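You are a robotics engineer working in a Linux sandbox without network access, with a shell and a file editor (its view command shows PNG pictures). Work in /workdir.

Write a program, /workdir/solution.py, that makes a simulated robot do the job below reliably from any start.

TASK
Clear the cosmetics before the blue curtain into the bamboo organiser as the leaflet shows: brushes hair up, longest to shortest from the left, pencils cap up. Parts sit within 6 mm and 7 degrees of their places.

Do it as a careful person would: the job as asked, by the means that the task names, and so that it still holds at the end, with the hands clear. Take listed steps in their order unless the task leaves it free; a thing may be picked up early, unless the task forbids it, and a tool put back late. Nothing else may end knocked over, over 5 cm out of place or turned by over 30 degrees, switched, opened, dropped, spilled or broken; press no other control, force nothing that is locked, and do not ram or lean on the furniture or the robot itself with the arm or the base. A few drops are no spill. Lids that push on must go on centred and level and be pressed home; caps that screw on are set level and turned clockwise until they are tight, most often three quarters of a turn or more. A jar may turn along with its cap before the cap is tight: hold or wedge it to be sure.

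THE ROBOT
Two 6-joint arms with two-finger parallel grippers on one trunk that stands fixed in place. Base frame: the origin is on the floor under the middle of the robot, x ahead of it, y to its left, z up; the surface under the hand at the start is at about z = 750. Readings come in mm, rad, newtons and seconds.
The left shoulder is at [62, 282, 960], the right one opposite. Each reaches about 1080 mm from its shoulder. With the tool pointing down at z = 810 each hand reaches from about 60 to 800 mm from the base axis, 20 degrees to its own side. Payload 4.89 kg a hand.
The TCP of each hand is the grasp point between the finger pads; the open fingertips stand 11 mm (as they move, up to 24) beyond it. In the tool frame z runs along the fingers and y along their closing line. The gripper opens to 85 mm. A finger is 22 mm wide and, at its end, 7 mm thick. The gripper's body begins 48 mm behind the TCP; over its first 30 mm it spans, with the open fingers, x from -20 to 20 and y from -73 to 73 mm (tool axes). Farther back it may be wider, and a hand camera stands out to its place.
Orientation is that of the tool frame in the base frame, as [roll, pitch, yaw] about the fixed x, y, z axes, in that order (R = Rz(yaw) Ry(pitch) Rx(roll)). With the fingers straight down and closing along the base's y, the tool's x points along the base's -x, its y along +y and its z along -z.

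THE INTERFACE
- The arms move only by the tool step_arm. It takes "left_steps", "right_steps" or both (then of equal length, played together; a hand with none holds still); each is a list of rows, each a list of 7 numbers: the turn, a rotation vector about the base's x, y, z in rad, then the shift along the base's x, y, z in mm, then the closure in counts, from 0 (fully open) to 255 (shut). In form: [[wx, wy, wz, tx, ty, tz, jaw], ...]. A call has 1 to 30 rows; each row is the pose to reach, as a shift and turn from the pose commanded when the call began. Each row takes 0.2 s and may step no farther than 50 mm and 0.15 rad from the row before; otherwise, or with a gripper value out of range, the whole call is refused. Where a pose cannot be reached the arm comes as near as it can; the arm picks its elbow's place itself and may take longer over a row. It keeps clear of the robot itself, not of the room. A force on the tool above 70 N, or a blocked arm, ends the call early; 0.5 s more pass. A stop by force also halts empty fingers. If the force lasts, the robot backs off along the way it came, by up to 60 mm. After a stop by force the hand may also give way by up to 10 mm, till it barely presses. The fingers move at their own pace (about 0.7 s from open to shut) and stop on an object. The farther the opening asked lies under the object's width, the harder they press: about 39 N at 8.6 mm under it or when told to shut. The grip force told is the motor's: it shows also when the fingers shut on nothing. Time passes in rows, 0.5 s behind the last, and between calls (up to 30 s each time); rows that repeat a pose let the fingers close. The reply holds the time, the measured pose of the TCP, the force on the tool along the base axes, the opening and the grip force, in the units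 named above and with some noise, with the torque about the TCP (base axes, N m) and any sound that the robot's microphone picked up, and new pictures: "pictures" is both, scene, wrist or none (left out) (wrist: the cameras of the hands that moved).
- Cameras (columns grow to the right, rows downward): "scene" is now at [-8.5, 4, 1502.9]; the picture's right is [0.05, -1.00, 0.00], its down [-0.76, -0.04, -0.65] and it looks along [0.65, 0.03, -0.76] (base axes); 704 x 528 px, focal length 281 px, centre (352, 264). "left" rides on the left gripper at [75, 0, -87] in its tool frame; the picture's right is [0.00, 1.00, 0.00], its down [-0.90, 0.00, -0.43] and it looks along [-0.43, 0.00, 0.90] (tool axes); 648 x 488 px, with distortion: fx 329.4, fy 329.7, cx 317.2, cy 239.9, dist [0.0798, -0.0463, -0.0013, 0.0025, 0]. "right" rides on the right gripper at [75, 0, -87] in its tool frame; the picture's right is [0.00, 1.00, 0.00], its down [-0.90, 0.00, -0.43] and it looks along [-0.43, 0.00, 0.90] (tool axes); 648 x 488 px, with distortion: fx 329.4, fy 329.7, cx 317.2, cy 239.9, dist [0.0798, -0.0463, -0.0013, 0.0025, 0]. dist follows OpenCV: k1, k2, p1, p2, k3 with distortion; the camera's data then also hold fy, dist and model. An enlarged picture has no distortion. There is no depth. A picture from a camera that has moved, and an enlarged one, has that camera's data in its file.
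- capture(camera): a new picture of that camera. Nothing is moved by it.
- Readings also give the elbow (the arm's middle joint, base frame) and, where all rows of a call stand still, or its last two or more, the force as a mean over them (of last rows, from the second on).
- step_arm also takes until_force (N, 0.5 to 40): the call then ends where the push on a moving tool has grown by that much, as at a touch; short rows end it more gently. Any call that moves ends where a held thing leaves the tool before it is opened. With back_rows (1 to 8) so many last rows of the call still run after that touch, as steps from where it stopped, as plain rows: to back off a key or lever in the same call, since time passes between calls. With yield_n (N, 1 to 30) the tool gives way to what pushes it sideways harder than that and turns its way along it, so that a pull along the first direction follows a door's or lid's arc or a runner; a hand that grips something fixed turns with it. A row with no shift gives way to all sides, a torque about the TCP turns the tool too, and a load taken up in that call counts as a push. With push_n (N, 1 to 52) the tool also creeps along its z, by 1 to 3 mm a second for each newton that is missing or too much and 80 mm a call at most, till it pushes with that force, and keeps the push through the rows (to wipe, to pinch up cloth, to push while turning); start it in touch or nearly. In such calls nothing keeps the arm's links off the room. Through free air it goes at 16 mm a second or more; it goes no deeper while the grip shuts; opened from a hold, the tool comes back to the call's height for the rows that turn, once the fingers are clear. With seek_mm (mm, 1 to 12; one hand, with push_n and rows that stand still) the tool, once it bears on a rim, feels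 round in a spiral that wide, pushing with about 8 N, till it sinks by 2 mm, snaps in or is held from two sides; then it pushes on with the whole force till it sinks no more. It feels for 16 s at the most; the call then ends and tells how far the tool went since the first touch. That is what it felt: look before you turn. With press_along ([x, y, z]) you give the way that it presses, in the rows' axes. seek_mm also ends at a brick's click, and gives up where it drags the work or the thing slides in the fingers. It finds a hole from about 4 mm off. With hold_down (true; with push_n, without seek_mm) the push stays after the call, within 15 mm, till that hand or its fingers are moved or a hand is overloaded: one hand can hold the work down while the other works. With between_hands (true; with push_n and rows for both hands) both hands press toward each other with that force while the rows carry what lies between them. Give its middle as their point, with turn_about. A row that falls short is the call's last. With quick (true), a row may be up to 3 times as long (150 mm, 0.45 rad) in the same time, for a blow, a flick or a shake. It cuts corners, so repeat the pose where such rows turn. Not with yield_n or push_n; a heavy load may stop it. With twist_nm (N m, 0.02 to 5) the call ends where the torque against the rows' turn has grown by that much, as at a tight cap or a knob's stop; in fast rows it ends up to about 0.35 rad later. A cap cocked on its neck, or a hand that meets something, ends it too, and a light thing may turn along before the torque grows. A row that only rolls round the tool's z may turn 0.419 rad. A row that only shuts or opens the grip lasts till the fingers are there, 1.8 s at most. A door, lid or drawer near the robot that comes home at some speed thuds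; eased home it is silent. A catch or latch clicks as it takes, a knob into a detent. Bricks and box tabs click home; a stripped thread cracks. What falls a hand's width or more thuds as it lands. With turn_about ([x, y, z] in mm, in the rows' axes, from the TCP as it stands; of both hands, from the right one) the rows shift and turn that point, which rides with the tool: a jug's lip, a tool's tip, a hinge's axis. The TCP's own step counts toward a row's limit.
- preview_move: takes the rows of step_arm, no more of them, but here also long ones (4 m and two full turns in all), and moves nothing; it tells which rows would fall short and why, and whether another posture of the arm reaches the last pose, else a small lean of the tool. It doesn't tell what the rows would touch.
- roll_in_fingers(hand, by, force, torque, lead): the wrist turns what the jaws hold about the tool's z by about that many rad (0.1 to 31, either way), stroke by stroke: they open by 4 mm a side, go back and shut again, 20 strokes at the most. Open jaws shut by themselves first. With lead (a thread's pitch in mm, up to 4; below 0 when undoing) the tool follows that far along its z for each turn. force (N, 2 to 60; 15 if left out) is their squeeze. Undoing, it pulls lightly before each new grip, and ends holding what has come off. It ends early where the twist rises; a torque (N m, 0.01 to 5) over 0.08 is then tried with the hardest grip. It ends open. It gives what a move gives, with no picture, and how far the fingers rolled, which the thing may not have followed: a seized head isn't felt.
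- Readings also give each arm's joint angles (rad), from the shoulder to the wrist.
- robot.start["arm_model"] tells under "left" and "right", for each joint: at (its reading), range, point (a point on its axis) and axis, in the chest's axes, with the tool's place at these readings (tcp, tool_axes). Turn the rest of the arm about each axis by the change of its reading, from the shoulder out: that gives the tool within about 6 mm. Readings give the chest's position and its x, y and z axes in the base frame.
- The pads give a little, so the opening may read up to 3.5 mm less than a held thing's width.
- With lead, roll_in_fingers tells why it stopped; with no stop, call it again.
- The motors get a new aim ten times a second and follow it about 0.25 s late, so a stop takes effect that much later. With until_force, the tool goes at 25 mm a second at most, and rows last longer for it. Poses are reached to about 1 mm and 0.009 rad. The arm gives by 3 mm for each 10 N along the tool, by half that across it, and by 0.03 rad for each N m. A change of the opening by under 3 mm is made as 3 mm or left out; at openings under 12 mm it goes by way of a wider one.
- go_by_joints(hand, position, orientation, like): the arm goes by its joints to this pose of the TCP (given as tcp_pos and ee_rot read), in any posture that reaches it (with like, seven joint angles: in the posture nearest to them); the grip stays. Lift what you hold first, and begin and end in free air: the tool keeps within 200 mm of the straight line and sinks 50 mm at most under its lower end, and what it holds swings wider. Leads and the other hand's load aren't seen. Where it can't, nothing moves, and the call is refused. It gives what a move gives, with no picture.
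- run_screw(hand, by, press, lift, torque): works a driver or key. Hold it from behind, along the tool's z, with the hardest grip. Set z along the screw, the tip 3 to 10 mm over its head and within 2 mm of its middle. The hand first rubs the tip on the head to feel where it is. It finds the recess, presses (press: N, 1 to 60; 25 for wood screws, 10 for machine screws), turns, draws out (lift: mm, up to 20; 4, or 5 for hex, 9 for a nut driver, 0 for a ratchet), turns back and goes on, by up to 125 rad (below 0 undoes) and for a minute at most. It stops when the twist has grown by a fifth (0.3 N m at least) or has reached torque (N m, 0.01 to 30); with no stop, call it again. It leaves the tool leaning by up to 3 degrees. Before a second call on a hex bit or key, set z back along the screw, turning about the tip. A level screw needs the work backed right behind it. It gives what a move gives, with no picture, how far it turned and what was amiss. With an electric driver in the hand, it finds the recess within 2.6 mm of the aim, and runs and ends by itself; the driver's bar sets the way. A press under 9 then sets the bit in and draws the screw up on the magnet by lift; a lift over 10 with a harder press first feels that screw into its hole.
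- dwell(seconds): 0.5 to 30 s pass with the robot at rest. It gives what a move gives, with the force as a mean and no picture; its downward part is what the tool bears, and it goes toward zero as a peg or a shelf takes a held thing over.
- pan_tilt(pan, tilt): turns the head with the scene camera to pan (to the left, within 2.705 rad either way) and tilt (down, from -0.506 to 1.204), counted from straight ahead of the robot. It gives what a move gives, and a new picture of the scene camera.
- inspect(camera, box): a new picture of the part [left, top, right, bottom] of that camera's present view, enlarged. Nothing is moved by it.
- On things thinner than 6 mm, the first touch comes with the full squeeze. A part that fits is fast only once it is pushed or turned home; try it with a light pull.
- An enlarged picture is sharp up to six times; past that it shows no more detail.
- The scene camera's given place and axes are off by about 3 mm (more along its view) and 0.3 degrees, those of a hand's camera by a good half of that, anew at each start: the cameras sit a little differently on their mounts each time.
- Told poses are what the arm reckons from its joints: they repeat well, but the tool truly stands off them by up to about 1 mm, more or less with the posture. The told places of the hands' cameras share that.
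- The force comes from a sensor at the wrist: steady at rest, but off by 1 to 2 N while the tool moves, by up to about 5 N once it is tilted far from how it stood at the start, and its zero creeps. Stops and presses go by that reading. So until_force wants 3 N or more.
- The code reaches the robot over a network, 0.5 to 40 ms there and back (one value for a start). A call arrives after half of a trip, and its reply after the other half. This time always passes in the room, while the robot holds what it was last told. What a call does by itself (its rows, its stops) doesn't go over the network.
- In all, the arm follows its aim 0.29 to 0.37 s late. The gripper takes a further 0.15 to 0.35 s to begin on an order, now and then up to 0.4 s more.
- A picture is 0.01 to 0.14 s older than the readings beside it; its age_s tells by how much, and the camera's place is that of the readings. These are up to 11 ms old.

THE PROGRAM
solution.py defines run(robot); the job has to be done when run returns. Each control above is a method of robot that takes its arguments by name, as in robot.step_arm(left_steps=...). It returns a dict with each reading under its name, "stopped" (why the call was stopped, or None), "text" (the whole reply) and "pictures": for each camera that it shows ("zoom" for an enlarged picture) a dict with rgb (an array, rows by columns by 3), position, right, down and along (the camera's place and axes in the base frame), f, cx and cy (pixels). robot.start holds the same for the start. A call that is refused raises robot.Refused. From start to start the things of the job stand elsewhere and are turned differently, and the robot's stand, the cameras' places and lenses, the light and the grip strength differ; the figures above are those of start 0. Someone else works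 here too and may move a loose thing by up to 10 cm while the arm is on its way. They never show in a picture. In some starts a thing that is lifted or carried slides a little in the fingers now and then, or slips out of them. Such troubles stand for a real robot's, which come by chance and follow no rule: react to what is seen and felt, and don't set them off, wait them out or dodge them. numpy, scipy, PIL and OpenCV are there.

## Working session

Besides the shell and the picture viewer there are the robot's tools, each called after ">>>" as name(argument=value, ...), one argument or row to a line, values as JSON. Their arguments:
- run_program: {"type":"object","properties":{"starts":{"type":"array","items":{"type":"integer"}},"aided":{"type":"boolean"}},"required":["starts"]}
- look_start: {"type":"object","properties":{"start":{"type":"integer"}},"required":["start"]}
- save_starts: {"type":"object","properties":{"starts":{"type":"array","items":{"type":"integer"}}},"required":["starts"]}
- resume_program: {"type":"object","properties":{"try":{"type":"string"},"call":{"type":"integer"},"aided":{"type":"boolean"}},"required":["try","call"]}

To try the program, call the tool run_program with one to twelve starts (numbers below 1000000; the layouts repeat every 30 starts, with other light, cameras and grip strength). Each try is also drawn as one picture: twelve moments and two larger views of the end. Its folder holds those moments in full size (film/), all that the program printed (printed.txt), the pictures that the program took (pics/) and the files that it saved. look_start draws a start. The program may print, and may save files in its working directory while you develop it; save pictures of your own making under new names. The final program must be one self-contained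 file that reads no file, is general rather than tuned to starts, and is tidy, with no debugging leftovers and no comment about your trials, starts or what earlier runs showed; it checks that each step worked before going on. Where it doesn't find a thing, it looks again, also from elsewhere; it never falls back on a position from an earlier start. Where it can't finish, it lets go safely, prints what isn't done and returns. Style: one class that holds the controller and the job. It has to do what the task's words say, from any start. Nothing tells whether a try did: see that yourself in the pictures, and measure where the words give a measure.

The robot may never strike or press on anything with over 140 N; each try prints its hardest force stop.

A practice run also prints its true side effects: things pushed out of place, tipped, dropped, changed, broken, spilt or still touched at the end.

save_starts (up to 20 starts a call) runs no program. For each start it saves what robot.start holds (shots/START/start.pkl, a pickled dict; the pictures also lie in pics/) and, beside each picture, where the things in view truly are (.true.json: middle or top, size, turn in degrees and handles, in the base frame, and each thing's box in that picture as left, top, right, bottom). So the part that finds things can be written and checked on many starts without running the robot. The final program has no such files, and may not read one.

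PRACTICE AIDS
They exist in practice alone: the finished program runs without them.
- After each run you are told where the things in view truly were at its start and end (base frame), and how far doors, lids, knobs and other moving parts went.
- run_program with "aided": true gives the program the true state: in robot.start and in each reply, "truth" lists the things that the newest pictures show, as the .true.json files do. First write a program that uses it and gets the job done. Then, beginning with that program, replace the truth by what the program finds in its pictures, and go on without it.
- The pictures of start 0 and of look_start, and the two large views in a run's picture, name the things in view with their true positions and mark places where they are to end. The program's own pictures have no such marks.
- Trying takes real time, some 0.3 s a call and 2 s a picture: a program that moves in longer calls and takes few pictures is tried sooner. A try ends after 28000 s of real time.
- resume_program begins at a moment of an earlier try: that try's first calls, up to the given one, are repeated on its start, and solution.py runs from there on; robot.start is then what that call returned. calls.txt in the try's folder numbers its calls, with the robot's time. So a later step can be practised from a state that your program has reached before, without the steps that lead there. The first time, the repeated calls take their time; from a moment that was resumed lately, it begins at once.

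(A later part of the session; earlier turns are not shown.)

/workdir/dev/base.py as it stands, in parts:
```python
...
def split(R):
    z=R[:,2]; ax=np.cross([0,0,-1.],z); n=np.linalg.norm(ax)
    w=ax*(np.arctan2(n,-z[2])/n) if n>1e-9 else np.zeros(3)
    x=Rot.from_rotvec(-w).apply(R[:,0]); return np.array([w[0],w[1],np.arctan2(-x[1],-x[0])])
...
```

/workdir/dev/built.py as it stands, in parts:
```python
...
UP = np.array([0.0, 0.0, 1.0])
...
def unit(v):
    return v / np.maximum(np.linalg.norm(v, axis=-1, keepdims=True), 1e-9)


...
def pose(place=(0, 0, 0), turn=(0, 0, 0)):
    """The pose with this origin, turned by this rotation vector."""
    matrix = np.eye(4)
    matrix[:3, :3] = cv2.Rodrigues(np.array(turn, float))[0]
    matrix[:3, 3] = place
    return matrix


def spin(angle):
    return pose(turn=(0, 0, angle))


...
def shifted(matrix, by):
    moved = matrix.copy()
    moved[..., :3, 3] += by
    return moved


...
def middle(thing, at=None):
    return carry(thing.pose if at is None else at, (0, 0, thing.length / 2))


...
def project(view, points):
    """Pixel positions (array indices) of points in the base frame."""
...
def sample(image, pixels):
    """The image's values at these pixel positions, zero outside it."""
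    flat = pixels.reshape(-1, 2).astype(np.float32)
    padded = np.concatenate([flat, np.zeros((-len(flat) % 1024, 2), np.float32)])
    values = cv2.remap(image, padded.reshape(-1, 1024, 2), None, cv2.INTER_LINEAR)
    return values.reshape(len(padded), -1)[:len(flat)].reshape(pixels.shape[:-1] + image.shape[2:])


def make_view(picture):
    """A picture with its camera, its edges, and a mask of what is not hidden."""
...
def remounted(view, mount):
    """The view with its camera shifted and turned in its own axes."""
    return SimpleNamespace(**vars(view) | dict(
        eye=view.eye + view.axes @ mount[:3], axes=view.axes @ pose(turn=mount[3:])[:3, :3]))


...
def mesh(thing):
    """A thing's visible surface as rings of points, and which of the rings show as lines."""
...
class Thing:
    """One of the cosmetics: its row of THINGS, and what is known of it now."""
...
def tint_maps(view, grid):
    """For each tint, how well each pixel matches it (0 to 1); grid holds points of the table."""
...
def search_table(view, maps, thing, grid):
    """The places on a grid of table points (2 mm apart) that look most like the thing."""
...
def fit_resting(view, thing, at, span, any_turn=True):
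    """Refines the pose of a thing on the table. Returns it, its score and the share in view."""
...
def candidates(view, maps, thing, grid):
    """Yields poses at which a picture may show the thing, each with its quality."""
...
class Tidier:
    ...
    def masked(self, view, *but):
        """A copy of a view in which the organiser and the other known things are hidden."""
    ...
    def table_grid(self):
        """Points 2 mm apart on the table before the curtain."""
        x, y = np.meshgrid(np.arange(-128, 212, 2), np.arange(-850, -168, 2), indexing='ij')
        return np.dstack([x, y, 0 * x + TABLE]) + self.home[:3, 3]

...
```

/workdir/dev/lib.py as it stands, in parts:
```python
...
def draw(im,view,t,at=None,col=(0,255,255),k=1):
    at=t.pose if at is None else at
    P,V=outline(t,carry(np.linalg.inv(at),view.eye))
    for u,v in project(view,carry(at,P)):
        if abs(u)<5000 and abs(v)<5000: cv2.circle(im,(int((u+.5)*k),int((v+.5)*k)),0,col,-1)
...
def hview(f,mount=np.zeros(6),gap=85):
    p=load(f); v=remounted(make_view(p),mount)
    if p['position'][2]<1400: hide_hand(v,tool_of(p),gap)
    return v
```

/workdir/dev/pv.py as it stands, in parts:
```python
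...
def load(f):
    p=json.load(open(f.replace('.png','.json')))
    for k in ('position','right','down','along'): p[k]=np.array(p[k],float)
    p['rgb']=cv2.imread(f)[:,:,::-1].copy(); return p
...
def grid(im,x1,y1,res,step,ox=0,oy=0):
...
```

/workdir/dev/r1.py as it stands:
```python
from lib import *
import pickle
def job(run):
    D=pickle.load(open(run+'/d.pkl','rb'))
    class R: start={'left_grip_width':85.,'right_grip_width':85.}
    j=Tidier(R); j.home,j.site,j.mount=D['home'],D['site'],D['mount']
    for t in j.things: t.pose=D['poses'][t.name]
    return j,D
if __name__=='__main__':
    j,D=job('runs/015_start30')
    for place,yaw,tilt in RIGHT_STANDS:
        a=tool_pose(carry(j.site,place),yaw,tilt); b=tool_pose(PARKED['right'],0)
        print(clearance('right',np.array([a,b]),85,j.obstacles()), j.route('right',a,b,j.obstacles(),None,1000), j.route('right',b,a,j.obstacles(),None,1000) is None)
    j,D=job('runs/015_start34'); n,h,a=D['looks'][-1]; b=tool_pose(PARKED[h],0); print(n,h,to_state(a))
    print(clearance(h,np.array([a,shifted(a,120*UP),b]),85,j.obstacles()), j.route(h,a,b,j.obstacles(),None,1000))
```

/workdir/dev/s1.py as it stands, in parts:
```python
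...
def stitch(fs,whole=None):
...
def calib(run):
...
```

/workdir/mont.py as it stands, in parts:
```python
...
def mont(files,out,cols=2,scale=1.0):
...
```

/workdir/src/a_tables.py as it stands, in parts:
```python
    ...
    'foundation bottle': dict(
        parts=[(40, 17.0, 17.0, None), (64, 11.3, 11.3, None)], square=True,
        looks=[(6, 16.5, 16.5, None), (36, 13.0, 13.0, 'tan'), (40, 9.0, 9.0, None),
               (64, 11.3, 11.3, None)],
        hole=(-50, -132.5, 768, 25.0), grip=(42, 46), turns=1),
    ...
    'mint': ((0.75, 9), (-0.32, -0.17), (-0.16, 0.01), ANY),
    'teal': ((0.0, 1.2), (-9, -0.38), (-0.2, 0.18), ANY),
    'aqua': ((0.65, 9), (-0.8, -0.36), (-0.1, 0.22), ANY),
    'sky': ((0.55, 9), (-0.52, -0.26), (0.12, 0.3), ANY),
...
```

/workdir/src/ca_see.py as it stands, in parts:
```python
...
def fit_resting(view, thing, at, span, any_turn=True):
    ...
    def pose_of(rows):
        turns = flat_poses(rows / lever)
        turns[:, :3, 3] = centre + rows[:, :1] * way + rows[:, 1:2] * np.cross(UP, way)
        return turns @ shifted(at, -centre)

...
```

View /workdir/pics/a.png

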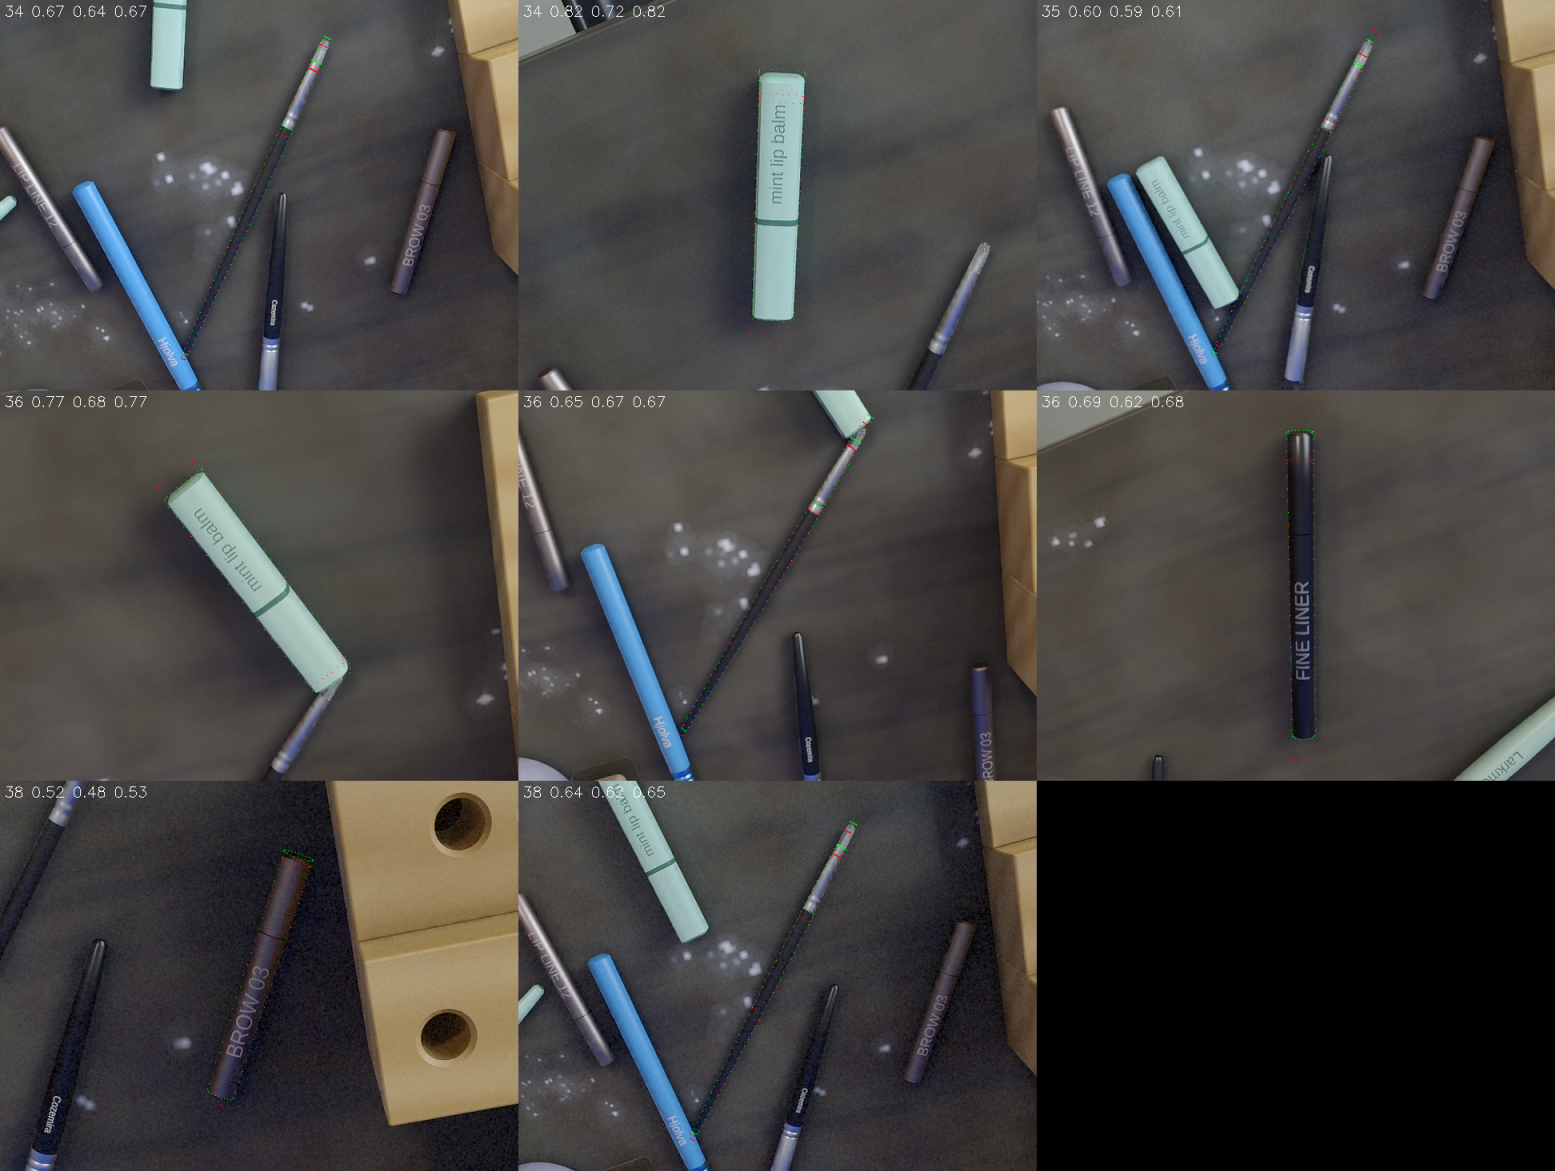

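```bash
cd /workdir && export OMP_NUM_THREADS=1 OPENBLAS_NUM_THREADS=1 && python3 - <<'E'
p='src/ca_see.py'; s=open(p).read()
s=s.replace("""        turns[:, :3, 3] = centre + rows[:, :1] * way + rows[:, 1:2] * np.cross(UP, way)
""","""        along = turns[:, :3, :3] @ way if thing.lies else way
        turns[:, :3, 3] = centre + rows[:, :1] * along + rows[:, 1:2] * np.cross(UP, way)
""")
open(p,'w').write(s)
E
python3 dev/s7.py
```

```text
eyebrow pencil 30 bad plain 1 bad zoom 5
[[-0.01 -0.01 -0.   -1.34 -2.34 -0.04]
 [ 0.11 -2.03 -0.    0.07 -2.03 -0.01]
 [-0.01  0.03 -0.   -2.22 -0.6  -0.02]
 [-0.04 -0.04  0.   -1.77 -0.1  -0.02]
 [-0.02 -0.06 -0.   -1.75 -0.12 -0.02]]
eyeliner brush 30 bad plain 1 bad zoom 1
[[ 0.08  3.37 -0.02 -0.03 -0.02 -0.  ]
 [-0.02 -1.07 -0.01  0.05 -1.64 -0.01]]
lip balm 33 bad plain 0 bad zoom 0
[]
lip liner 33 bad plain 0 bad zoom 0
[]
eyeliner pen 13 bad plain 0 bad zoom 1
[[-1.35 -0.13 -0.01 -8.11  0.92  0.25]]
```

```bash
cd /workdir && export OMP_NUM_THREADS=1 OPENBLAS_NUM_THREADS=1 && cat > dev/s8.py <<'E'
from s1 import *
import pickle
res=pickle.load(open('dev/looks.pkl','rb')); ims=[]
for r in res:
    t=Thing(r['n'])
    if r['n']!='foundation bottle': continue
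    z=hview(r['zoom'],r['mount']); at=r['true'].copy(); at[:3,3]=r['at'][:3,3]
    im=gam(load(r['zoom'])['rgb'],.6)[:,:,::-1].copy(); c=project(z,middle(t,at)).astype(int)
    k=2; big=cv2.resize(im,None,fx=k,fy=k,interpolation=cv2.INTER_CUBIC)
    draw(big,z,t,at,(0,255,0),k)
    big=np.pad(big,((260,260),(260,260),(0,0)))[c[1]*k:c[1]*k+520,c[0]*k:c[0]*k+520]
    ims.append(big)
mont(ims[:8],'pics/a.png',4,.9)
E
python3 dev/s8.py
```

```text
(no output)
```

View /workdir/pics/a.png

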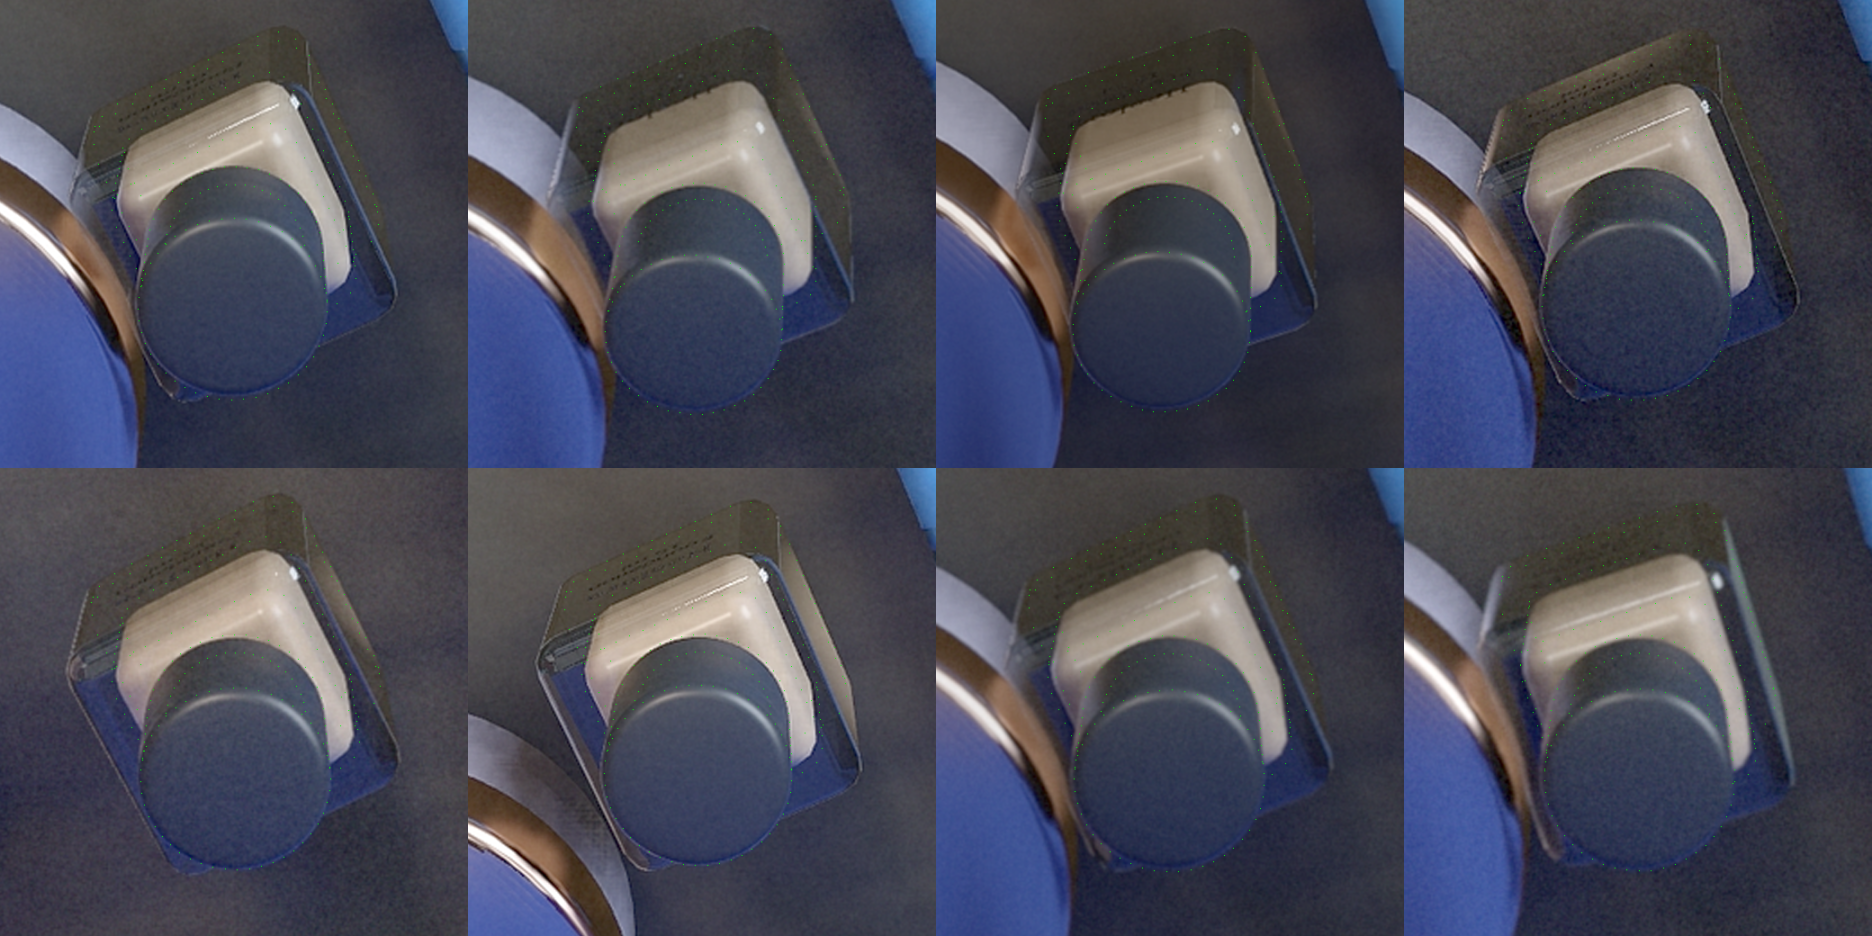

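```bash
cd /workdir && export OMP_NUM_THREADS=1 OPENBLAS_NUM_THREADS=1 && cat > dev/s9.py <<'E'
from s1 import *
import pickle
res=[r for r in pickle.load(open('dev/looks.pkl','rb')) if r['n']=='foundation bottle']
Z=[hview(r['zoom'],r['mount']) for r in res]; V=[hview(r['plain'],r['mount']) for r in res]
def mk(p):
    t=Thing('foundation bottle'); z0,z1,r,c0,c1,rc,ch=p
    t.looks=[(z0,0.1,0.1,None),(z0+ch,r-ch,r,'tan'),(z1-ch,r,r,'tan'),(z1,r,r-ch,'tan'),(c0,rc,rc,'tan'),(c1,rc,rc,None)]; t.mesh=mesh(t); return t
A=[]
for r in res: at=r['true'].copy(); at[:3,3]=r['at'][:3,3]; A.append(at)
def ev(p,span=.5):
    t=mk(p); S=[]
    for k,z in enumerate(Z):
        at,s,_=fit_resting(z,t,A[k],span,False); S.append(s)
    return np.mean(S)
p=np.array([7,35,13,40,64,11.3,1.5]); st=np.array([1.5,1.5,.4,1.5,1,.2,.5])
best=ev(p)
for it in range(3):
    for i in range(len(p)):
        for sg in (1,-1):
            while True:
                q=p.copy(); q[i]+=sg*st[i]; e=ev(q) if q[6]>.2 else 0
                if e>best: best,p=e,q
                else: break
    print(p,best,flush=True); st*=.6
    t=mk(p)
    for k,z in enumerate(Z): A[k][:3,3]=fit_resting(z,t,A[k],1,False)[0][:3,3]
t=mk(p); ims=[]
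for r,z,v in zip(res,Z,V):
    a1,s1,_=fit_resting(v,t,shifted(r['true']@spin(.5),np.array([5,-4,0])),8); a2,s2,_=fit_resting(z,t,a1,1.5)
    print(r['s'],[round((np.arctan2(*(np.linalg.inv(r['true'])@at)[1::-1,0])+np.pi/4)%(np.pi/2)-np.pi/4,3) for at in (a1,a2)],round(s1,2),round(s2,2),(a2-r['true'])[:2,3]-r['off'][:2])
E
python3 dev/s9.py
```

```text
[10.  41.  12.6 41.5 64.  11.3  1.5] 0.7033527516728209
[ 9.1 41.  12.6 41.5 64.  11.3  1.5] 0.7042133843323283
[ 9.1  41.   12.46 42.04 64.   11.3   1.5 ] 0.7087169751678746
34 [np.float64(0.045), np.float64(-0.032)] 0.71 0.72 [-0.38  1.03]
35 [np.float64(0.077), np.float64(-0.007)] 0.7 0.7 [-0.71  0.48]
36 [np.float64(0.041), np.float64(0.018)] 0.72 0.71 [-0.31  0.34]
38 [np.float64(-0.01), np.float64(-0.041)] 0.71 0.71 [0.7 0.8]
39 [np.float64(0.013), np.float64(-0.04)] 0.71 0.73 [0.57 0.05]
41 [np.float64(0.095), np.float64(-0.05)] 0.73 0.73 [-0.59  0.54]
44 [np.float64(0.048), np.float64(-0.036)] 0.66 0.68 [-0.59  0.19]
47 [np.float64(0.274), np.float64(0.007)] 0.61 0.68 [-0.1   0.53]
50 [np.float64(0.022), np.float64(-0.032)] 0.71 0.7 [-0.34  0.36]
58 [np.float64(0.089), np.float64(0.005)] 0.71 0.73 [0.34 0.7 ]
```

```bash
cd /workdir && export OMP_NUM_THREADS=1 OPENBLAS_NUM_THREADS=1 && cat > dev/s10.py <<'E'
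from s1 import *
import pickle
res=[r for r in pickle.load(open('dev/looks.pkl','rb')) if r['n']=='foundation bottle']
Z=[hview(r['zoom'],r['mount']) for r in res]; V=[hview(r['plain'],r['mount']) for r in res]
for looks in ([(9, 0.1, 0.1, None), (41, 12.4, 12.4, 'tan'), (64, 11.3, 11.3, None)],
  [(10, 0.1, 0.1, None), (40, 12.4, 12.4, 'tan'), (64, 11.3, 11.3, None)],
  [(10, 0.1, 0.1, None), (39.5, 12.4, 12.4, 'tan'),(41,12.4,11.3,'tan'), (64, 11.3, 11.3, None)],
  [(9, 0.1, 0.1, None), (10.5, 11, 12.5, 'tan'), (39.5, 12.5, 12.5, 'tan'), (41, 12.5, 11, 'tan'), (64, 11.3, 11.3, None)]):
    t=Thing('foundation bottle'); t.looks=looks; t.mesh=mesh(t); out=[]
    for r,z,v in zip(res,Z,V):
        a1,s1,_=fit_resting(v,t,shifted(r['true']@spin(.5),np.array([5,-4,0])),8); a2,s2,_=fit_resting(z,t,a1,1.5)
        out.append([(np.arctan2(*(np.linalg.inv(r['true'])@a2)[1::-1,0])+np.pi/4)%(np.pi/2)-np.pi/4,s1,s2,*((a2-r['true'])[:2,3]-r['off'][:2])])
    print(np.array(out).T)
E
python3 dev/s10.py
```

```text
[[-0.01  0.04  0.01 -0.   -0.03 -0.05  0.01  0.01 -0.02  0.01]
 [ 0.61  0.61  0.63  0.62  0.61  0.63  0.57  0.57  0.61  0.64]
 [ 0.59  0.57  0.59  0.6   0.59  0.6   0.57  0.59  0.59  0.6 ]
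 [-0.04 -0.52 -0.1   0.96  0.66 -0.36 -0.35  0.2  -0.01  0.59]
 [ 0.88  0.29  0.22  0.69  0.08  0.48  0.08  0.65  0.25  0.88]]
[[-0.02  0.03  0.05  0.   -0.03 -0.03 -0.01 -0.01  0.    0.01]
 [ 0.62  0.6   0.58  0.62  0.62  0.63  0.56  0.57  0.61  0.63]
 [ 0.59  0.56  0.58  0.59  0.58  0.59  0.55  0.58  0.58  0.58]
 [-0.09 -0.51 -0.2   0.83  0.75 -0.41 -0.35  0.2   0.02  0.26]
 [ 0.99  0.25  0.21  0.64  0.11  0.49  0.08  0.63  0.32  0.72]]
[[-0.02  0.01  0.02 -0.04 -0.03 -0.04 -0.02  0.01  0.01  0.01]
 [ 0.68  0.65  0.66  0.67  0.66  0.68  0.61  0.58  0.66  0.68]
 [ 0.7   0.65  0.67  0.69  0.7   0.7   0.65  0.66  0.67  0.67]
 [-0.21 -0.63 -0.32  0.79  0.55 -0.51 -0.59 -0.09 -0.09  0.31]
 [ 0.96  0.39  0.31  0.72  0.14  0.57  0.1   0.45  0.22  0.66]]
[[-0.03  0.02  0.02 -0.04 -0.04 -0.05 -0.02  0.01 -0.04  0.01]
 [ 0.7   0.67  0.69  0.69  0.69  0.71  0.63  0.59  0.68  0.69]
 [ 0.7   0.67  0.68  0.7   0.7   0.7   0.67  0.67  0.68  0.69]
 [-0.3  -0.63 -0.29  0.71  0.57 -0.52 -0.57 -0.11 -0.29  0.34]
 [ 0.95  0.46  0.29  0.62  0.05  0.57  0.11  0.53  0.36  0.7 ]]
```

```bash
cd /workdir && export OMP_NUM_THREADS=1 OPENBLAS_NUM_THREADS=1 && python3 - <<'E'
p='src/a_tables.py'; s=open(p).read()
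s=s.replace("""looks=[(6, 16.5, 16.5, None), (36, 13.0, 13.0, 'tan'), (40, 9.0, 9.0, None),
               (64, 11.3, 11.3, None)],""","""looks=[(10, 0.1, 0.1, None), (39.5, 12.4, 12.4, 'tan'), (41, 12.4, 11.3, 'tan'),
               (64, 11.3, 11.3, None)],""")
s=s.replace("parts=[(40, 17.0, 17.0, None), (64, 11.3, 11.3, None)], square=True,","parts=[(43, 17.0, 17.0, None), (64, 11.3, 11.3, None)], square=True,")
open(p,'w').write(s)
E
python3 dev/s1.py
```

```text
               30  34  35  36  38  39  41  44  47  50  57  58 
powder brush    0   1   1   1   1   2   1   1   2   0   2   1 
eyeliner brush  1   1   1   5   2   1   1   0   2   2   1   5 
eyebrow brush   0   1   2   1   1   1   1   2   1   0   1   2 
blush brush     0   2   2   2   1   2   1   2   3   0   4   4 
lip brush       0   2   2   2   0   2   0   3   3  10   2   3 
eyeshadow brus  ?   ?   ?   ?   ?   ?   ?   ?   ?   ?   ?   ? 
lip balm        2   1   2   1   2   0   4   2   0   2   2   2 
eyeliner pen    3   2   3   3   2   3   2   2   4   2   4   3 
eyebrow pencil  4   2   1   0   3   2   0   1   3   1   2   1 
lip liner       1   1   1   1   2   1   2   1   0   1   1   1 
toner bottle    1   3   6   4   2   6   4   5   2   4   4   7 
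lotion pump bo  2   3   3   3   3   2   4   4   -   2   2   3 
face cream jar  1   4   3   3   2   2   4   5   1   2   2   1 
cleansing balm  3   4   5   5   5   -   6   5   2   5   3   6 
face powder ja  2   2   4   2   1   3   5   4   2   2   2   4 
foundation bot  1   0   2   1   2   1   1   1   1   0   -   2 
```

View /workdir/pics/m39.png

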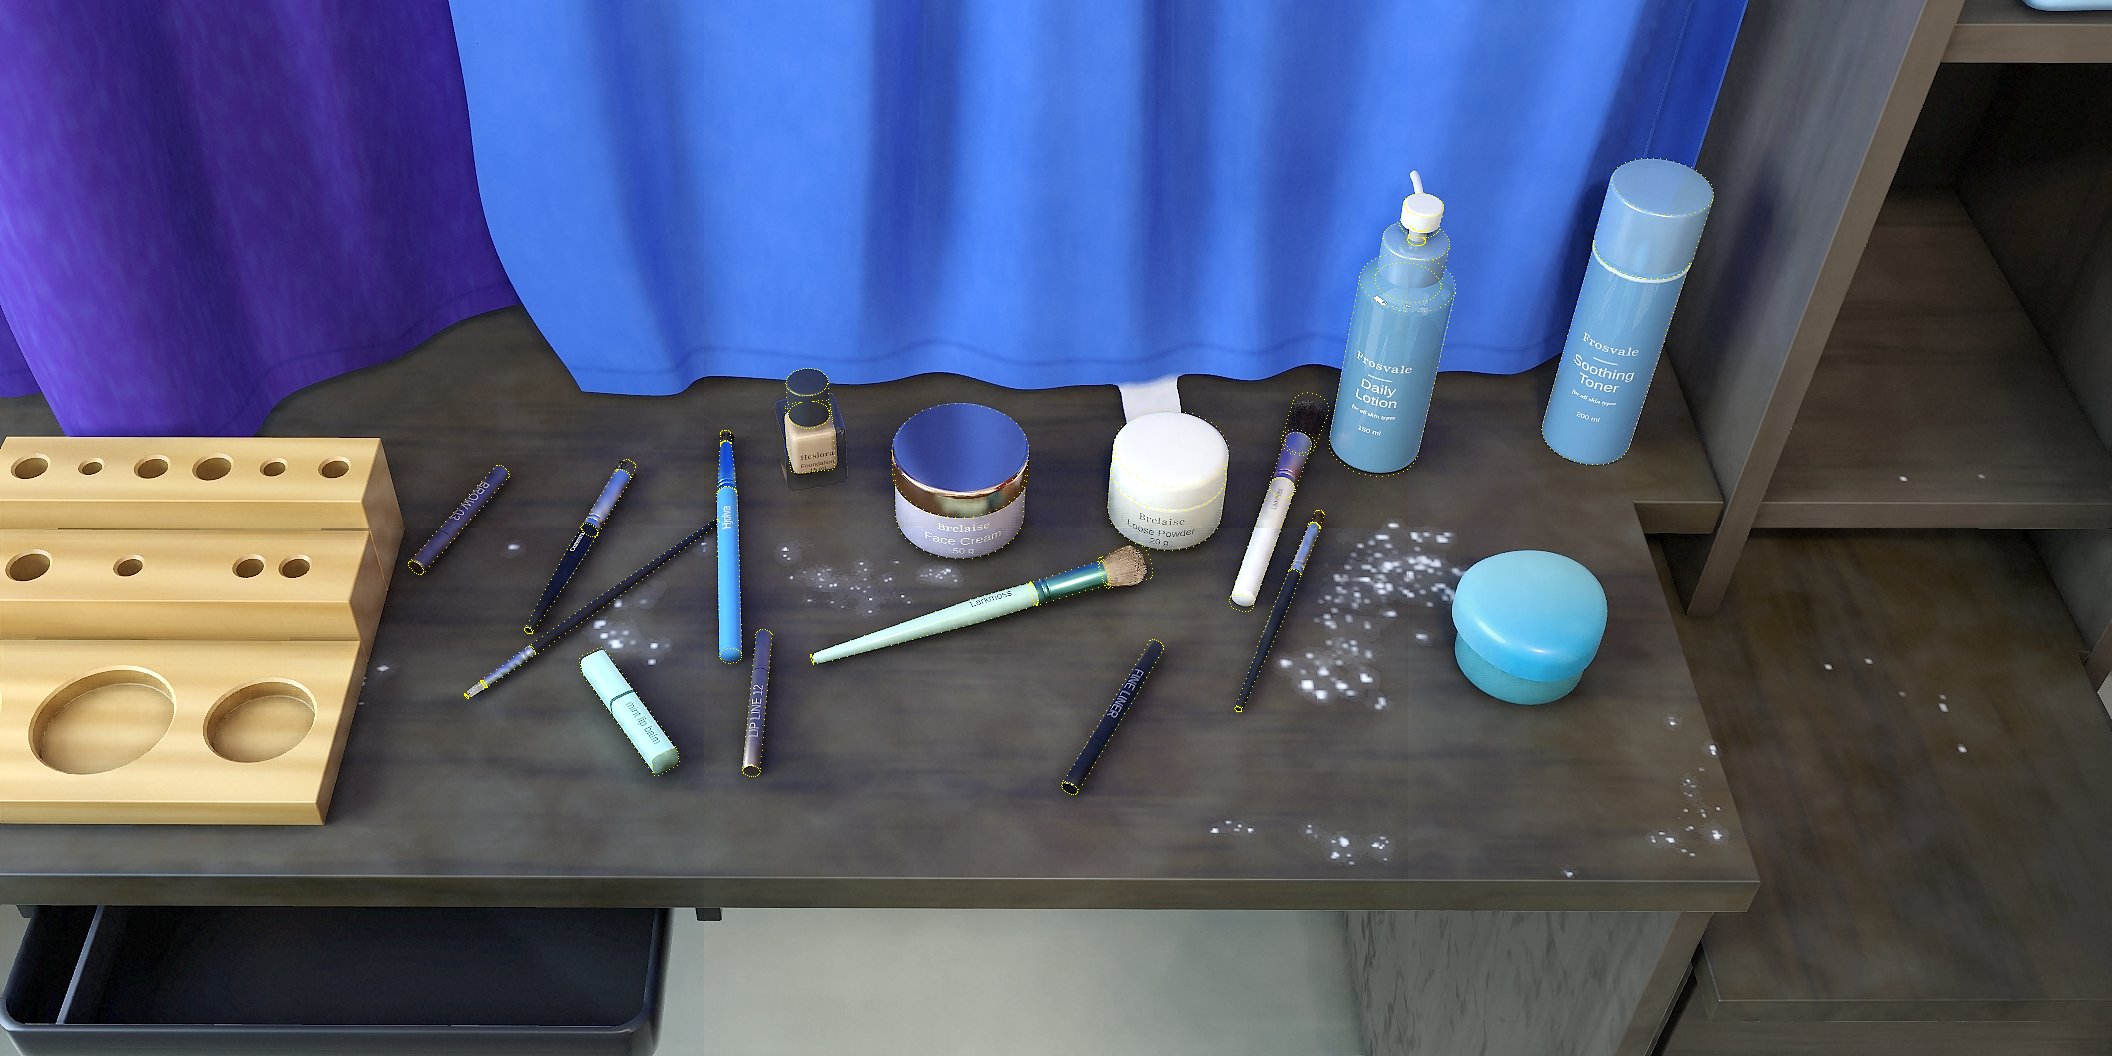

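```bash
cd /workdir && export OMP_NUM_THREADS=1 OPENBLAS_NUM_THREADS=1 && cat > dev/s11.py <<'E'
from s1 import *
for run in sorted(glob.glob('runs/015_*'))[1:]:
    j,D,T,o,S,sc,sups=calib(run)
    p=stitch(sc[2],load(S[0][1])['rgb']); v=remounted(make_view(p),j.mount['scene'])
    for t in j.things: t.pose=None
    m=j.masked(v); grid=j.table_grid(); maps=tint_maps(m,grid)
    red, green, blue = cv2.split(v.log)
    F = np.dstack([(red + green + blue) / 3, red - green, blue - green]); F-=np.median(sample(F,project(v,grid[::4,::4].reshape(-1,3))),0)
    t=T['cleansing balm jar']; w=unit((v.eye-t.pose[:3,3])*(1,1,0))
    P=[t.pose[:3,3]+w*r+UP*z for r,z in ((32,6),(32,14),(37,29),(30,44),(0,49),(-25,45))]
    print(run[-2:],*sample(F,project(v,np.array(P))),[(round(q,2),np.linalg.norm(middle(t,at)-middle(t)).round()) for _,at,q in candidates(m,maps,t,grid)][:2],[round(a,2) for a,b in search_table(m,maps,t,grid)][:1])
E
python3 dev/s11.py
```

```text
34 [ 0.55 -0.99  0.14] [ 1.05 -0.31  0.06] [ 1.28 -0.46 -0.  ] [ 1.44 -0.42  0.02] [ 1.15 -0.64  0.18] [ 0.86 -0.96  0.33] [(np.float64(0.34), np.float64(17.0)), (np.float64(0.29), np.float64(9.0))] [0.69]
35 [ 0.52 -1.04  0.13] [ 1.06 -0.32  0.04] [ 1.25 -0.44 -0.03] [ 1.41 -0.42 -0.  ] [ 1.14 -0.66  0.14] [ 0.83 -0.99  0.31] [(np.float64(0.55), np.float64(5.0)), (np.float64(0.22), np.float64(27.0))] [0.74]
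36 [ 0.55 -0.78  0.16] [ 1.03 -0.35  0.09] [ 1.1  -0.5   0.04] [ 1.37 -0.4   0.05] [ 1.09 -0.67  0.2 ] [ 0.8  -1.03  0.36] [(np.float64(0.52), np.float64(5.0)), (np.float64(0.32), np.float64(6.0))] [0.69]
38 [ 0.39 -0.76  0.14] [ 0.97 -0.34  0.07] [ 1.07 -0.54  0.01] [ 1.49 -0.34  0.01] [ 1.19 -0.63  0.17] [ 0.9  -0.96  0.35] [(np.float64(0.55), np.float64(5.0)), (np.float64(0.26), np.float64(317.0))] [0.72]
39 [ 0.51 -0.95  0.16] [ 0.63 -0.96  0.15] [ 0.6  -1.21  0.25] [ 1.09 -0.76  0.2 ] [ 1.06 -0.61  0.17] [ 1.07 -0.52  0.11] [(np.float64(0.11), np.float64(37.0)), (np.float64(0.29), np.float64(5.0))] [0.49]
41 [ 0.32 -0.73  0.12] [ 1.06 -0.36  0.07] [ 0.93 -0.53  0.08] [ 1.52 -0.32 -0.  ] [ 1.17 -0.62  0.17] [ 0.92 -0.89  0.32] [(np.float64(0.55), np.float64(7.0)), (np.float64(0.25), np.float64(24.0))] [0.75]
44 [ 0.25 -0.97  0.12] [ 0.97 -0.22  0.02] [ 1.18 -0.38 -0.03] [ 1.45 -0.36 -0.03] [ 1.15 -0.61  0.13] [ 0.89 -0.91  0.27] [(np.float64(0.52), np.float64(6.0)), (np.float64(0.21), np.float64(26.0))] [0.76]
47 [ 0.94 -0.23  0.01] [ 0.75 -0.57  0.07] [ 1.1  -0.46 -0.06] [ 1.37 -0.4  -0.01] [ 1.12 -0.63  0.15] [ 0.79 -1.03  0.32] [(np.float64(0.58), np.float64(3.0)), (np.float64(0.2), np.float64(22.0))] [0.81]
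50 [ 0.35 -0.83  0.13] [ 0.94 -0.31  0.06] [ 1.12 -0.44  0.  ] [ 1.5  -0.32 -0.01] [ 1.21 -0.6   0.15] [ 0.93 -0.91  0.31] [(np.float64(0.55), np.float64(5.0)), (np.float64(0.18), np.float64(22.0))] [0.76]
57 [ 0.56 -0.93  0.13] [ 1.08 -0.34  0.05] [ 1.19 -0.45 -0.01] [ 1.44 -0.41  0.  ] [ 1.18 -0.65  0.17] [ 0.92 -0.99  0.33] [(np.float64(0.55), np.float64(4.0)), (np.float64(0.22), np.float64(21.0))] [0.77]
58 [ 0.54 -0.95  0.11] [ 1.01 -0.36  0.05] [ 1.08 -0.5   0.01] [ 1.4  -0.38 -0.  ] [ 1.1  -0.66  0.15] [ 0.88 -0.88  0.3 ] [(np.float64(0.57), np.float64(7.0)), (np.float64(0.19), np.float64(26.0))] [0.82]
```

```bash
cd /workdir && export OMP_NUM_THREADS=1 OPENBLAS_NUM_THREADS=1 && sed -i "s/'aqua': ((0.65, 9), (-0.8, -0.36), (-0.1, 0.22), ANY),/'aqua': ((0.5, 9), (-9, -0.36), (-0.1, 0.3), ANY),/; s/'teal': ((0.0, 1.2), (-9, -0.38), (-0.2, 0.18), ANY),/'teal': ((0.0, 1.2), (-9, -0.33), (-0.2, 0.18), ANY),/" src/a_tables.py && python3 dev/s11.py | sed 's/.*\] \[(np/(np/' ; python3 dev/s1.py
```

```text
(np.float64(0.52), np.float64(5.0)), (np.float64(0.28), np.float64(331.0))] [0.77]
(np.float64(0.57), np.float64(5.0)), (np.float64(0.1), np.float64(47.0))] [0.8]
(np.float64(0.55), np.float64(5.0)), (np.float64(0.28), np.float64(21.0))] [0.77]
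(np.float64(0.61), np.float64(5.0)), (np.float64(0.29), np.float64(317.0))] [0.86]
(np.float64(0.34), np.float64(5.0)), (np.float64(0.1), np.float64(39.0))] [0.66]
(np.float64(0.59), np.float64(7.0)), (np.float64(0.12), np.float64(37.0))] [0.86]
(np.float64(0.53), np.float64(6.0)), (np.float64(0.15), np.float64(39.0))] [0.77]
(np.float64(0.56), np.float64(3.0)), (np.float64(0.1), np.float64(44.0))] [0.81]
(np.float64(0.55), np.float64(5.0)), (np.float64(0.12), np.float64(41.0))] [0.83]
(np.float64(0.56), np.float64(4.0)), (np.float64(0.14), np.float64(37.0))] [0.81]
(np.float64(0.59), np.float64(7.0)), (np.float64(0.1), np.float64(41.0))] [0.87]
               30  34  35  36  38  39  41  44  47  50  57  58 
powder brush    0   1   1   1   1   2   1   1   2   0   2   1 
eyeliner brush  1   1   1   5   2   1   1   0   2   2   1   5 
eyebrow brush   0   1   2   1   1   1   1   2   1   0   1   2 
blush brush     0   2   2   2   1   2   1   2   3   0   4   4 
lip brush       0   2   2   2   0   2   0   3   3  10   2   3 
eyeshadow brus  ?   ?   ?   ?   ?   ?   ?   ?   ?   ?   ?   ? 
lip balm        2   1   2   1   2   0   4   2   0   2   2   2 
eyeliner pen    3   2   3   3   2   3   2   2   4   2   4   3 
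eyebrow pencil  4   2   1   0   3   2   0   1   3   1   2   1 
lip liner       1   1   1   1   2   1   2   1   0   1   1   1 
toner bottle    1   3   6   4   2   6   4   5   2   4   4   7 
lotion pump bo  2   3   3   3   3   2   4   4   -   2   2   3 
face cream jar  1   4   3   3   2   2   4   5   1   2   2   1 
cleansing balm  4   4   5   4   5   4   6   5   2   5   3   7 
face powder ja  2   2   4   2   1   3   5   4   2   2   2   4 
foundation bot  1   0   2   1   2   1   1   1   1   0   -   2 
```

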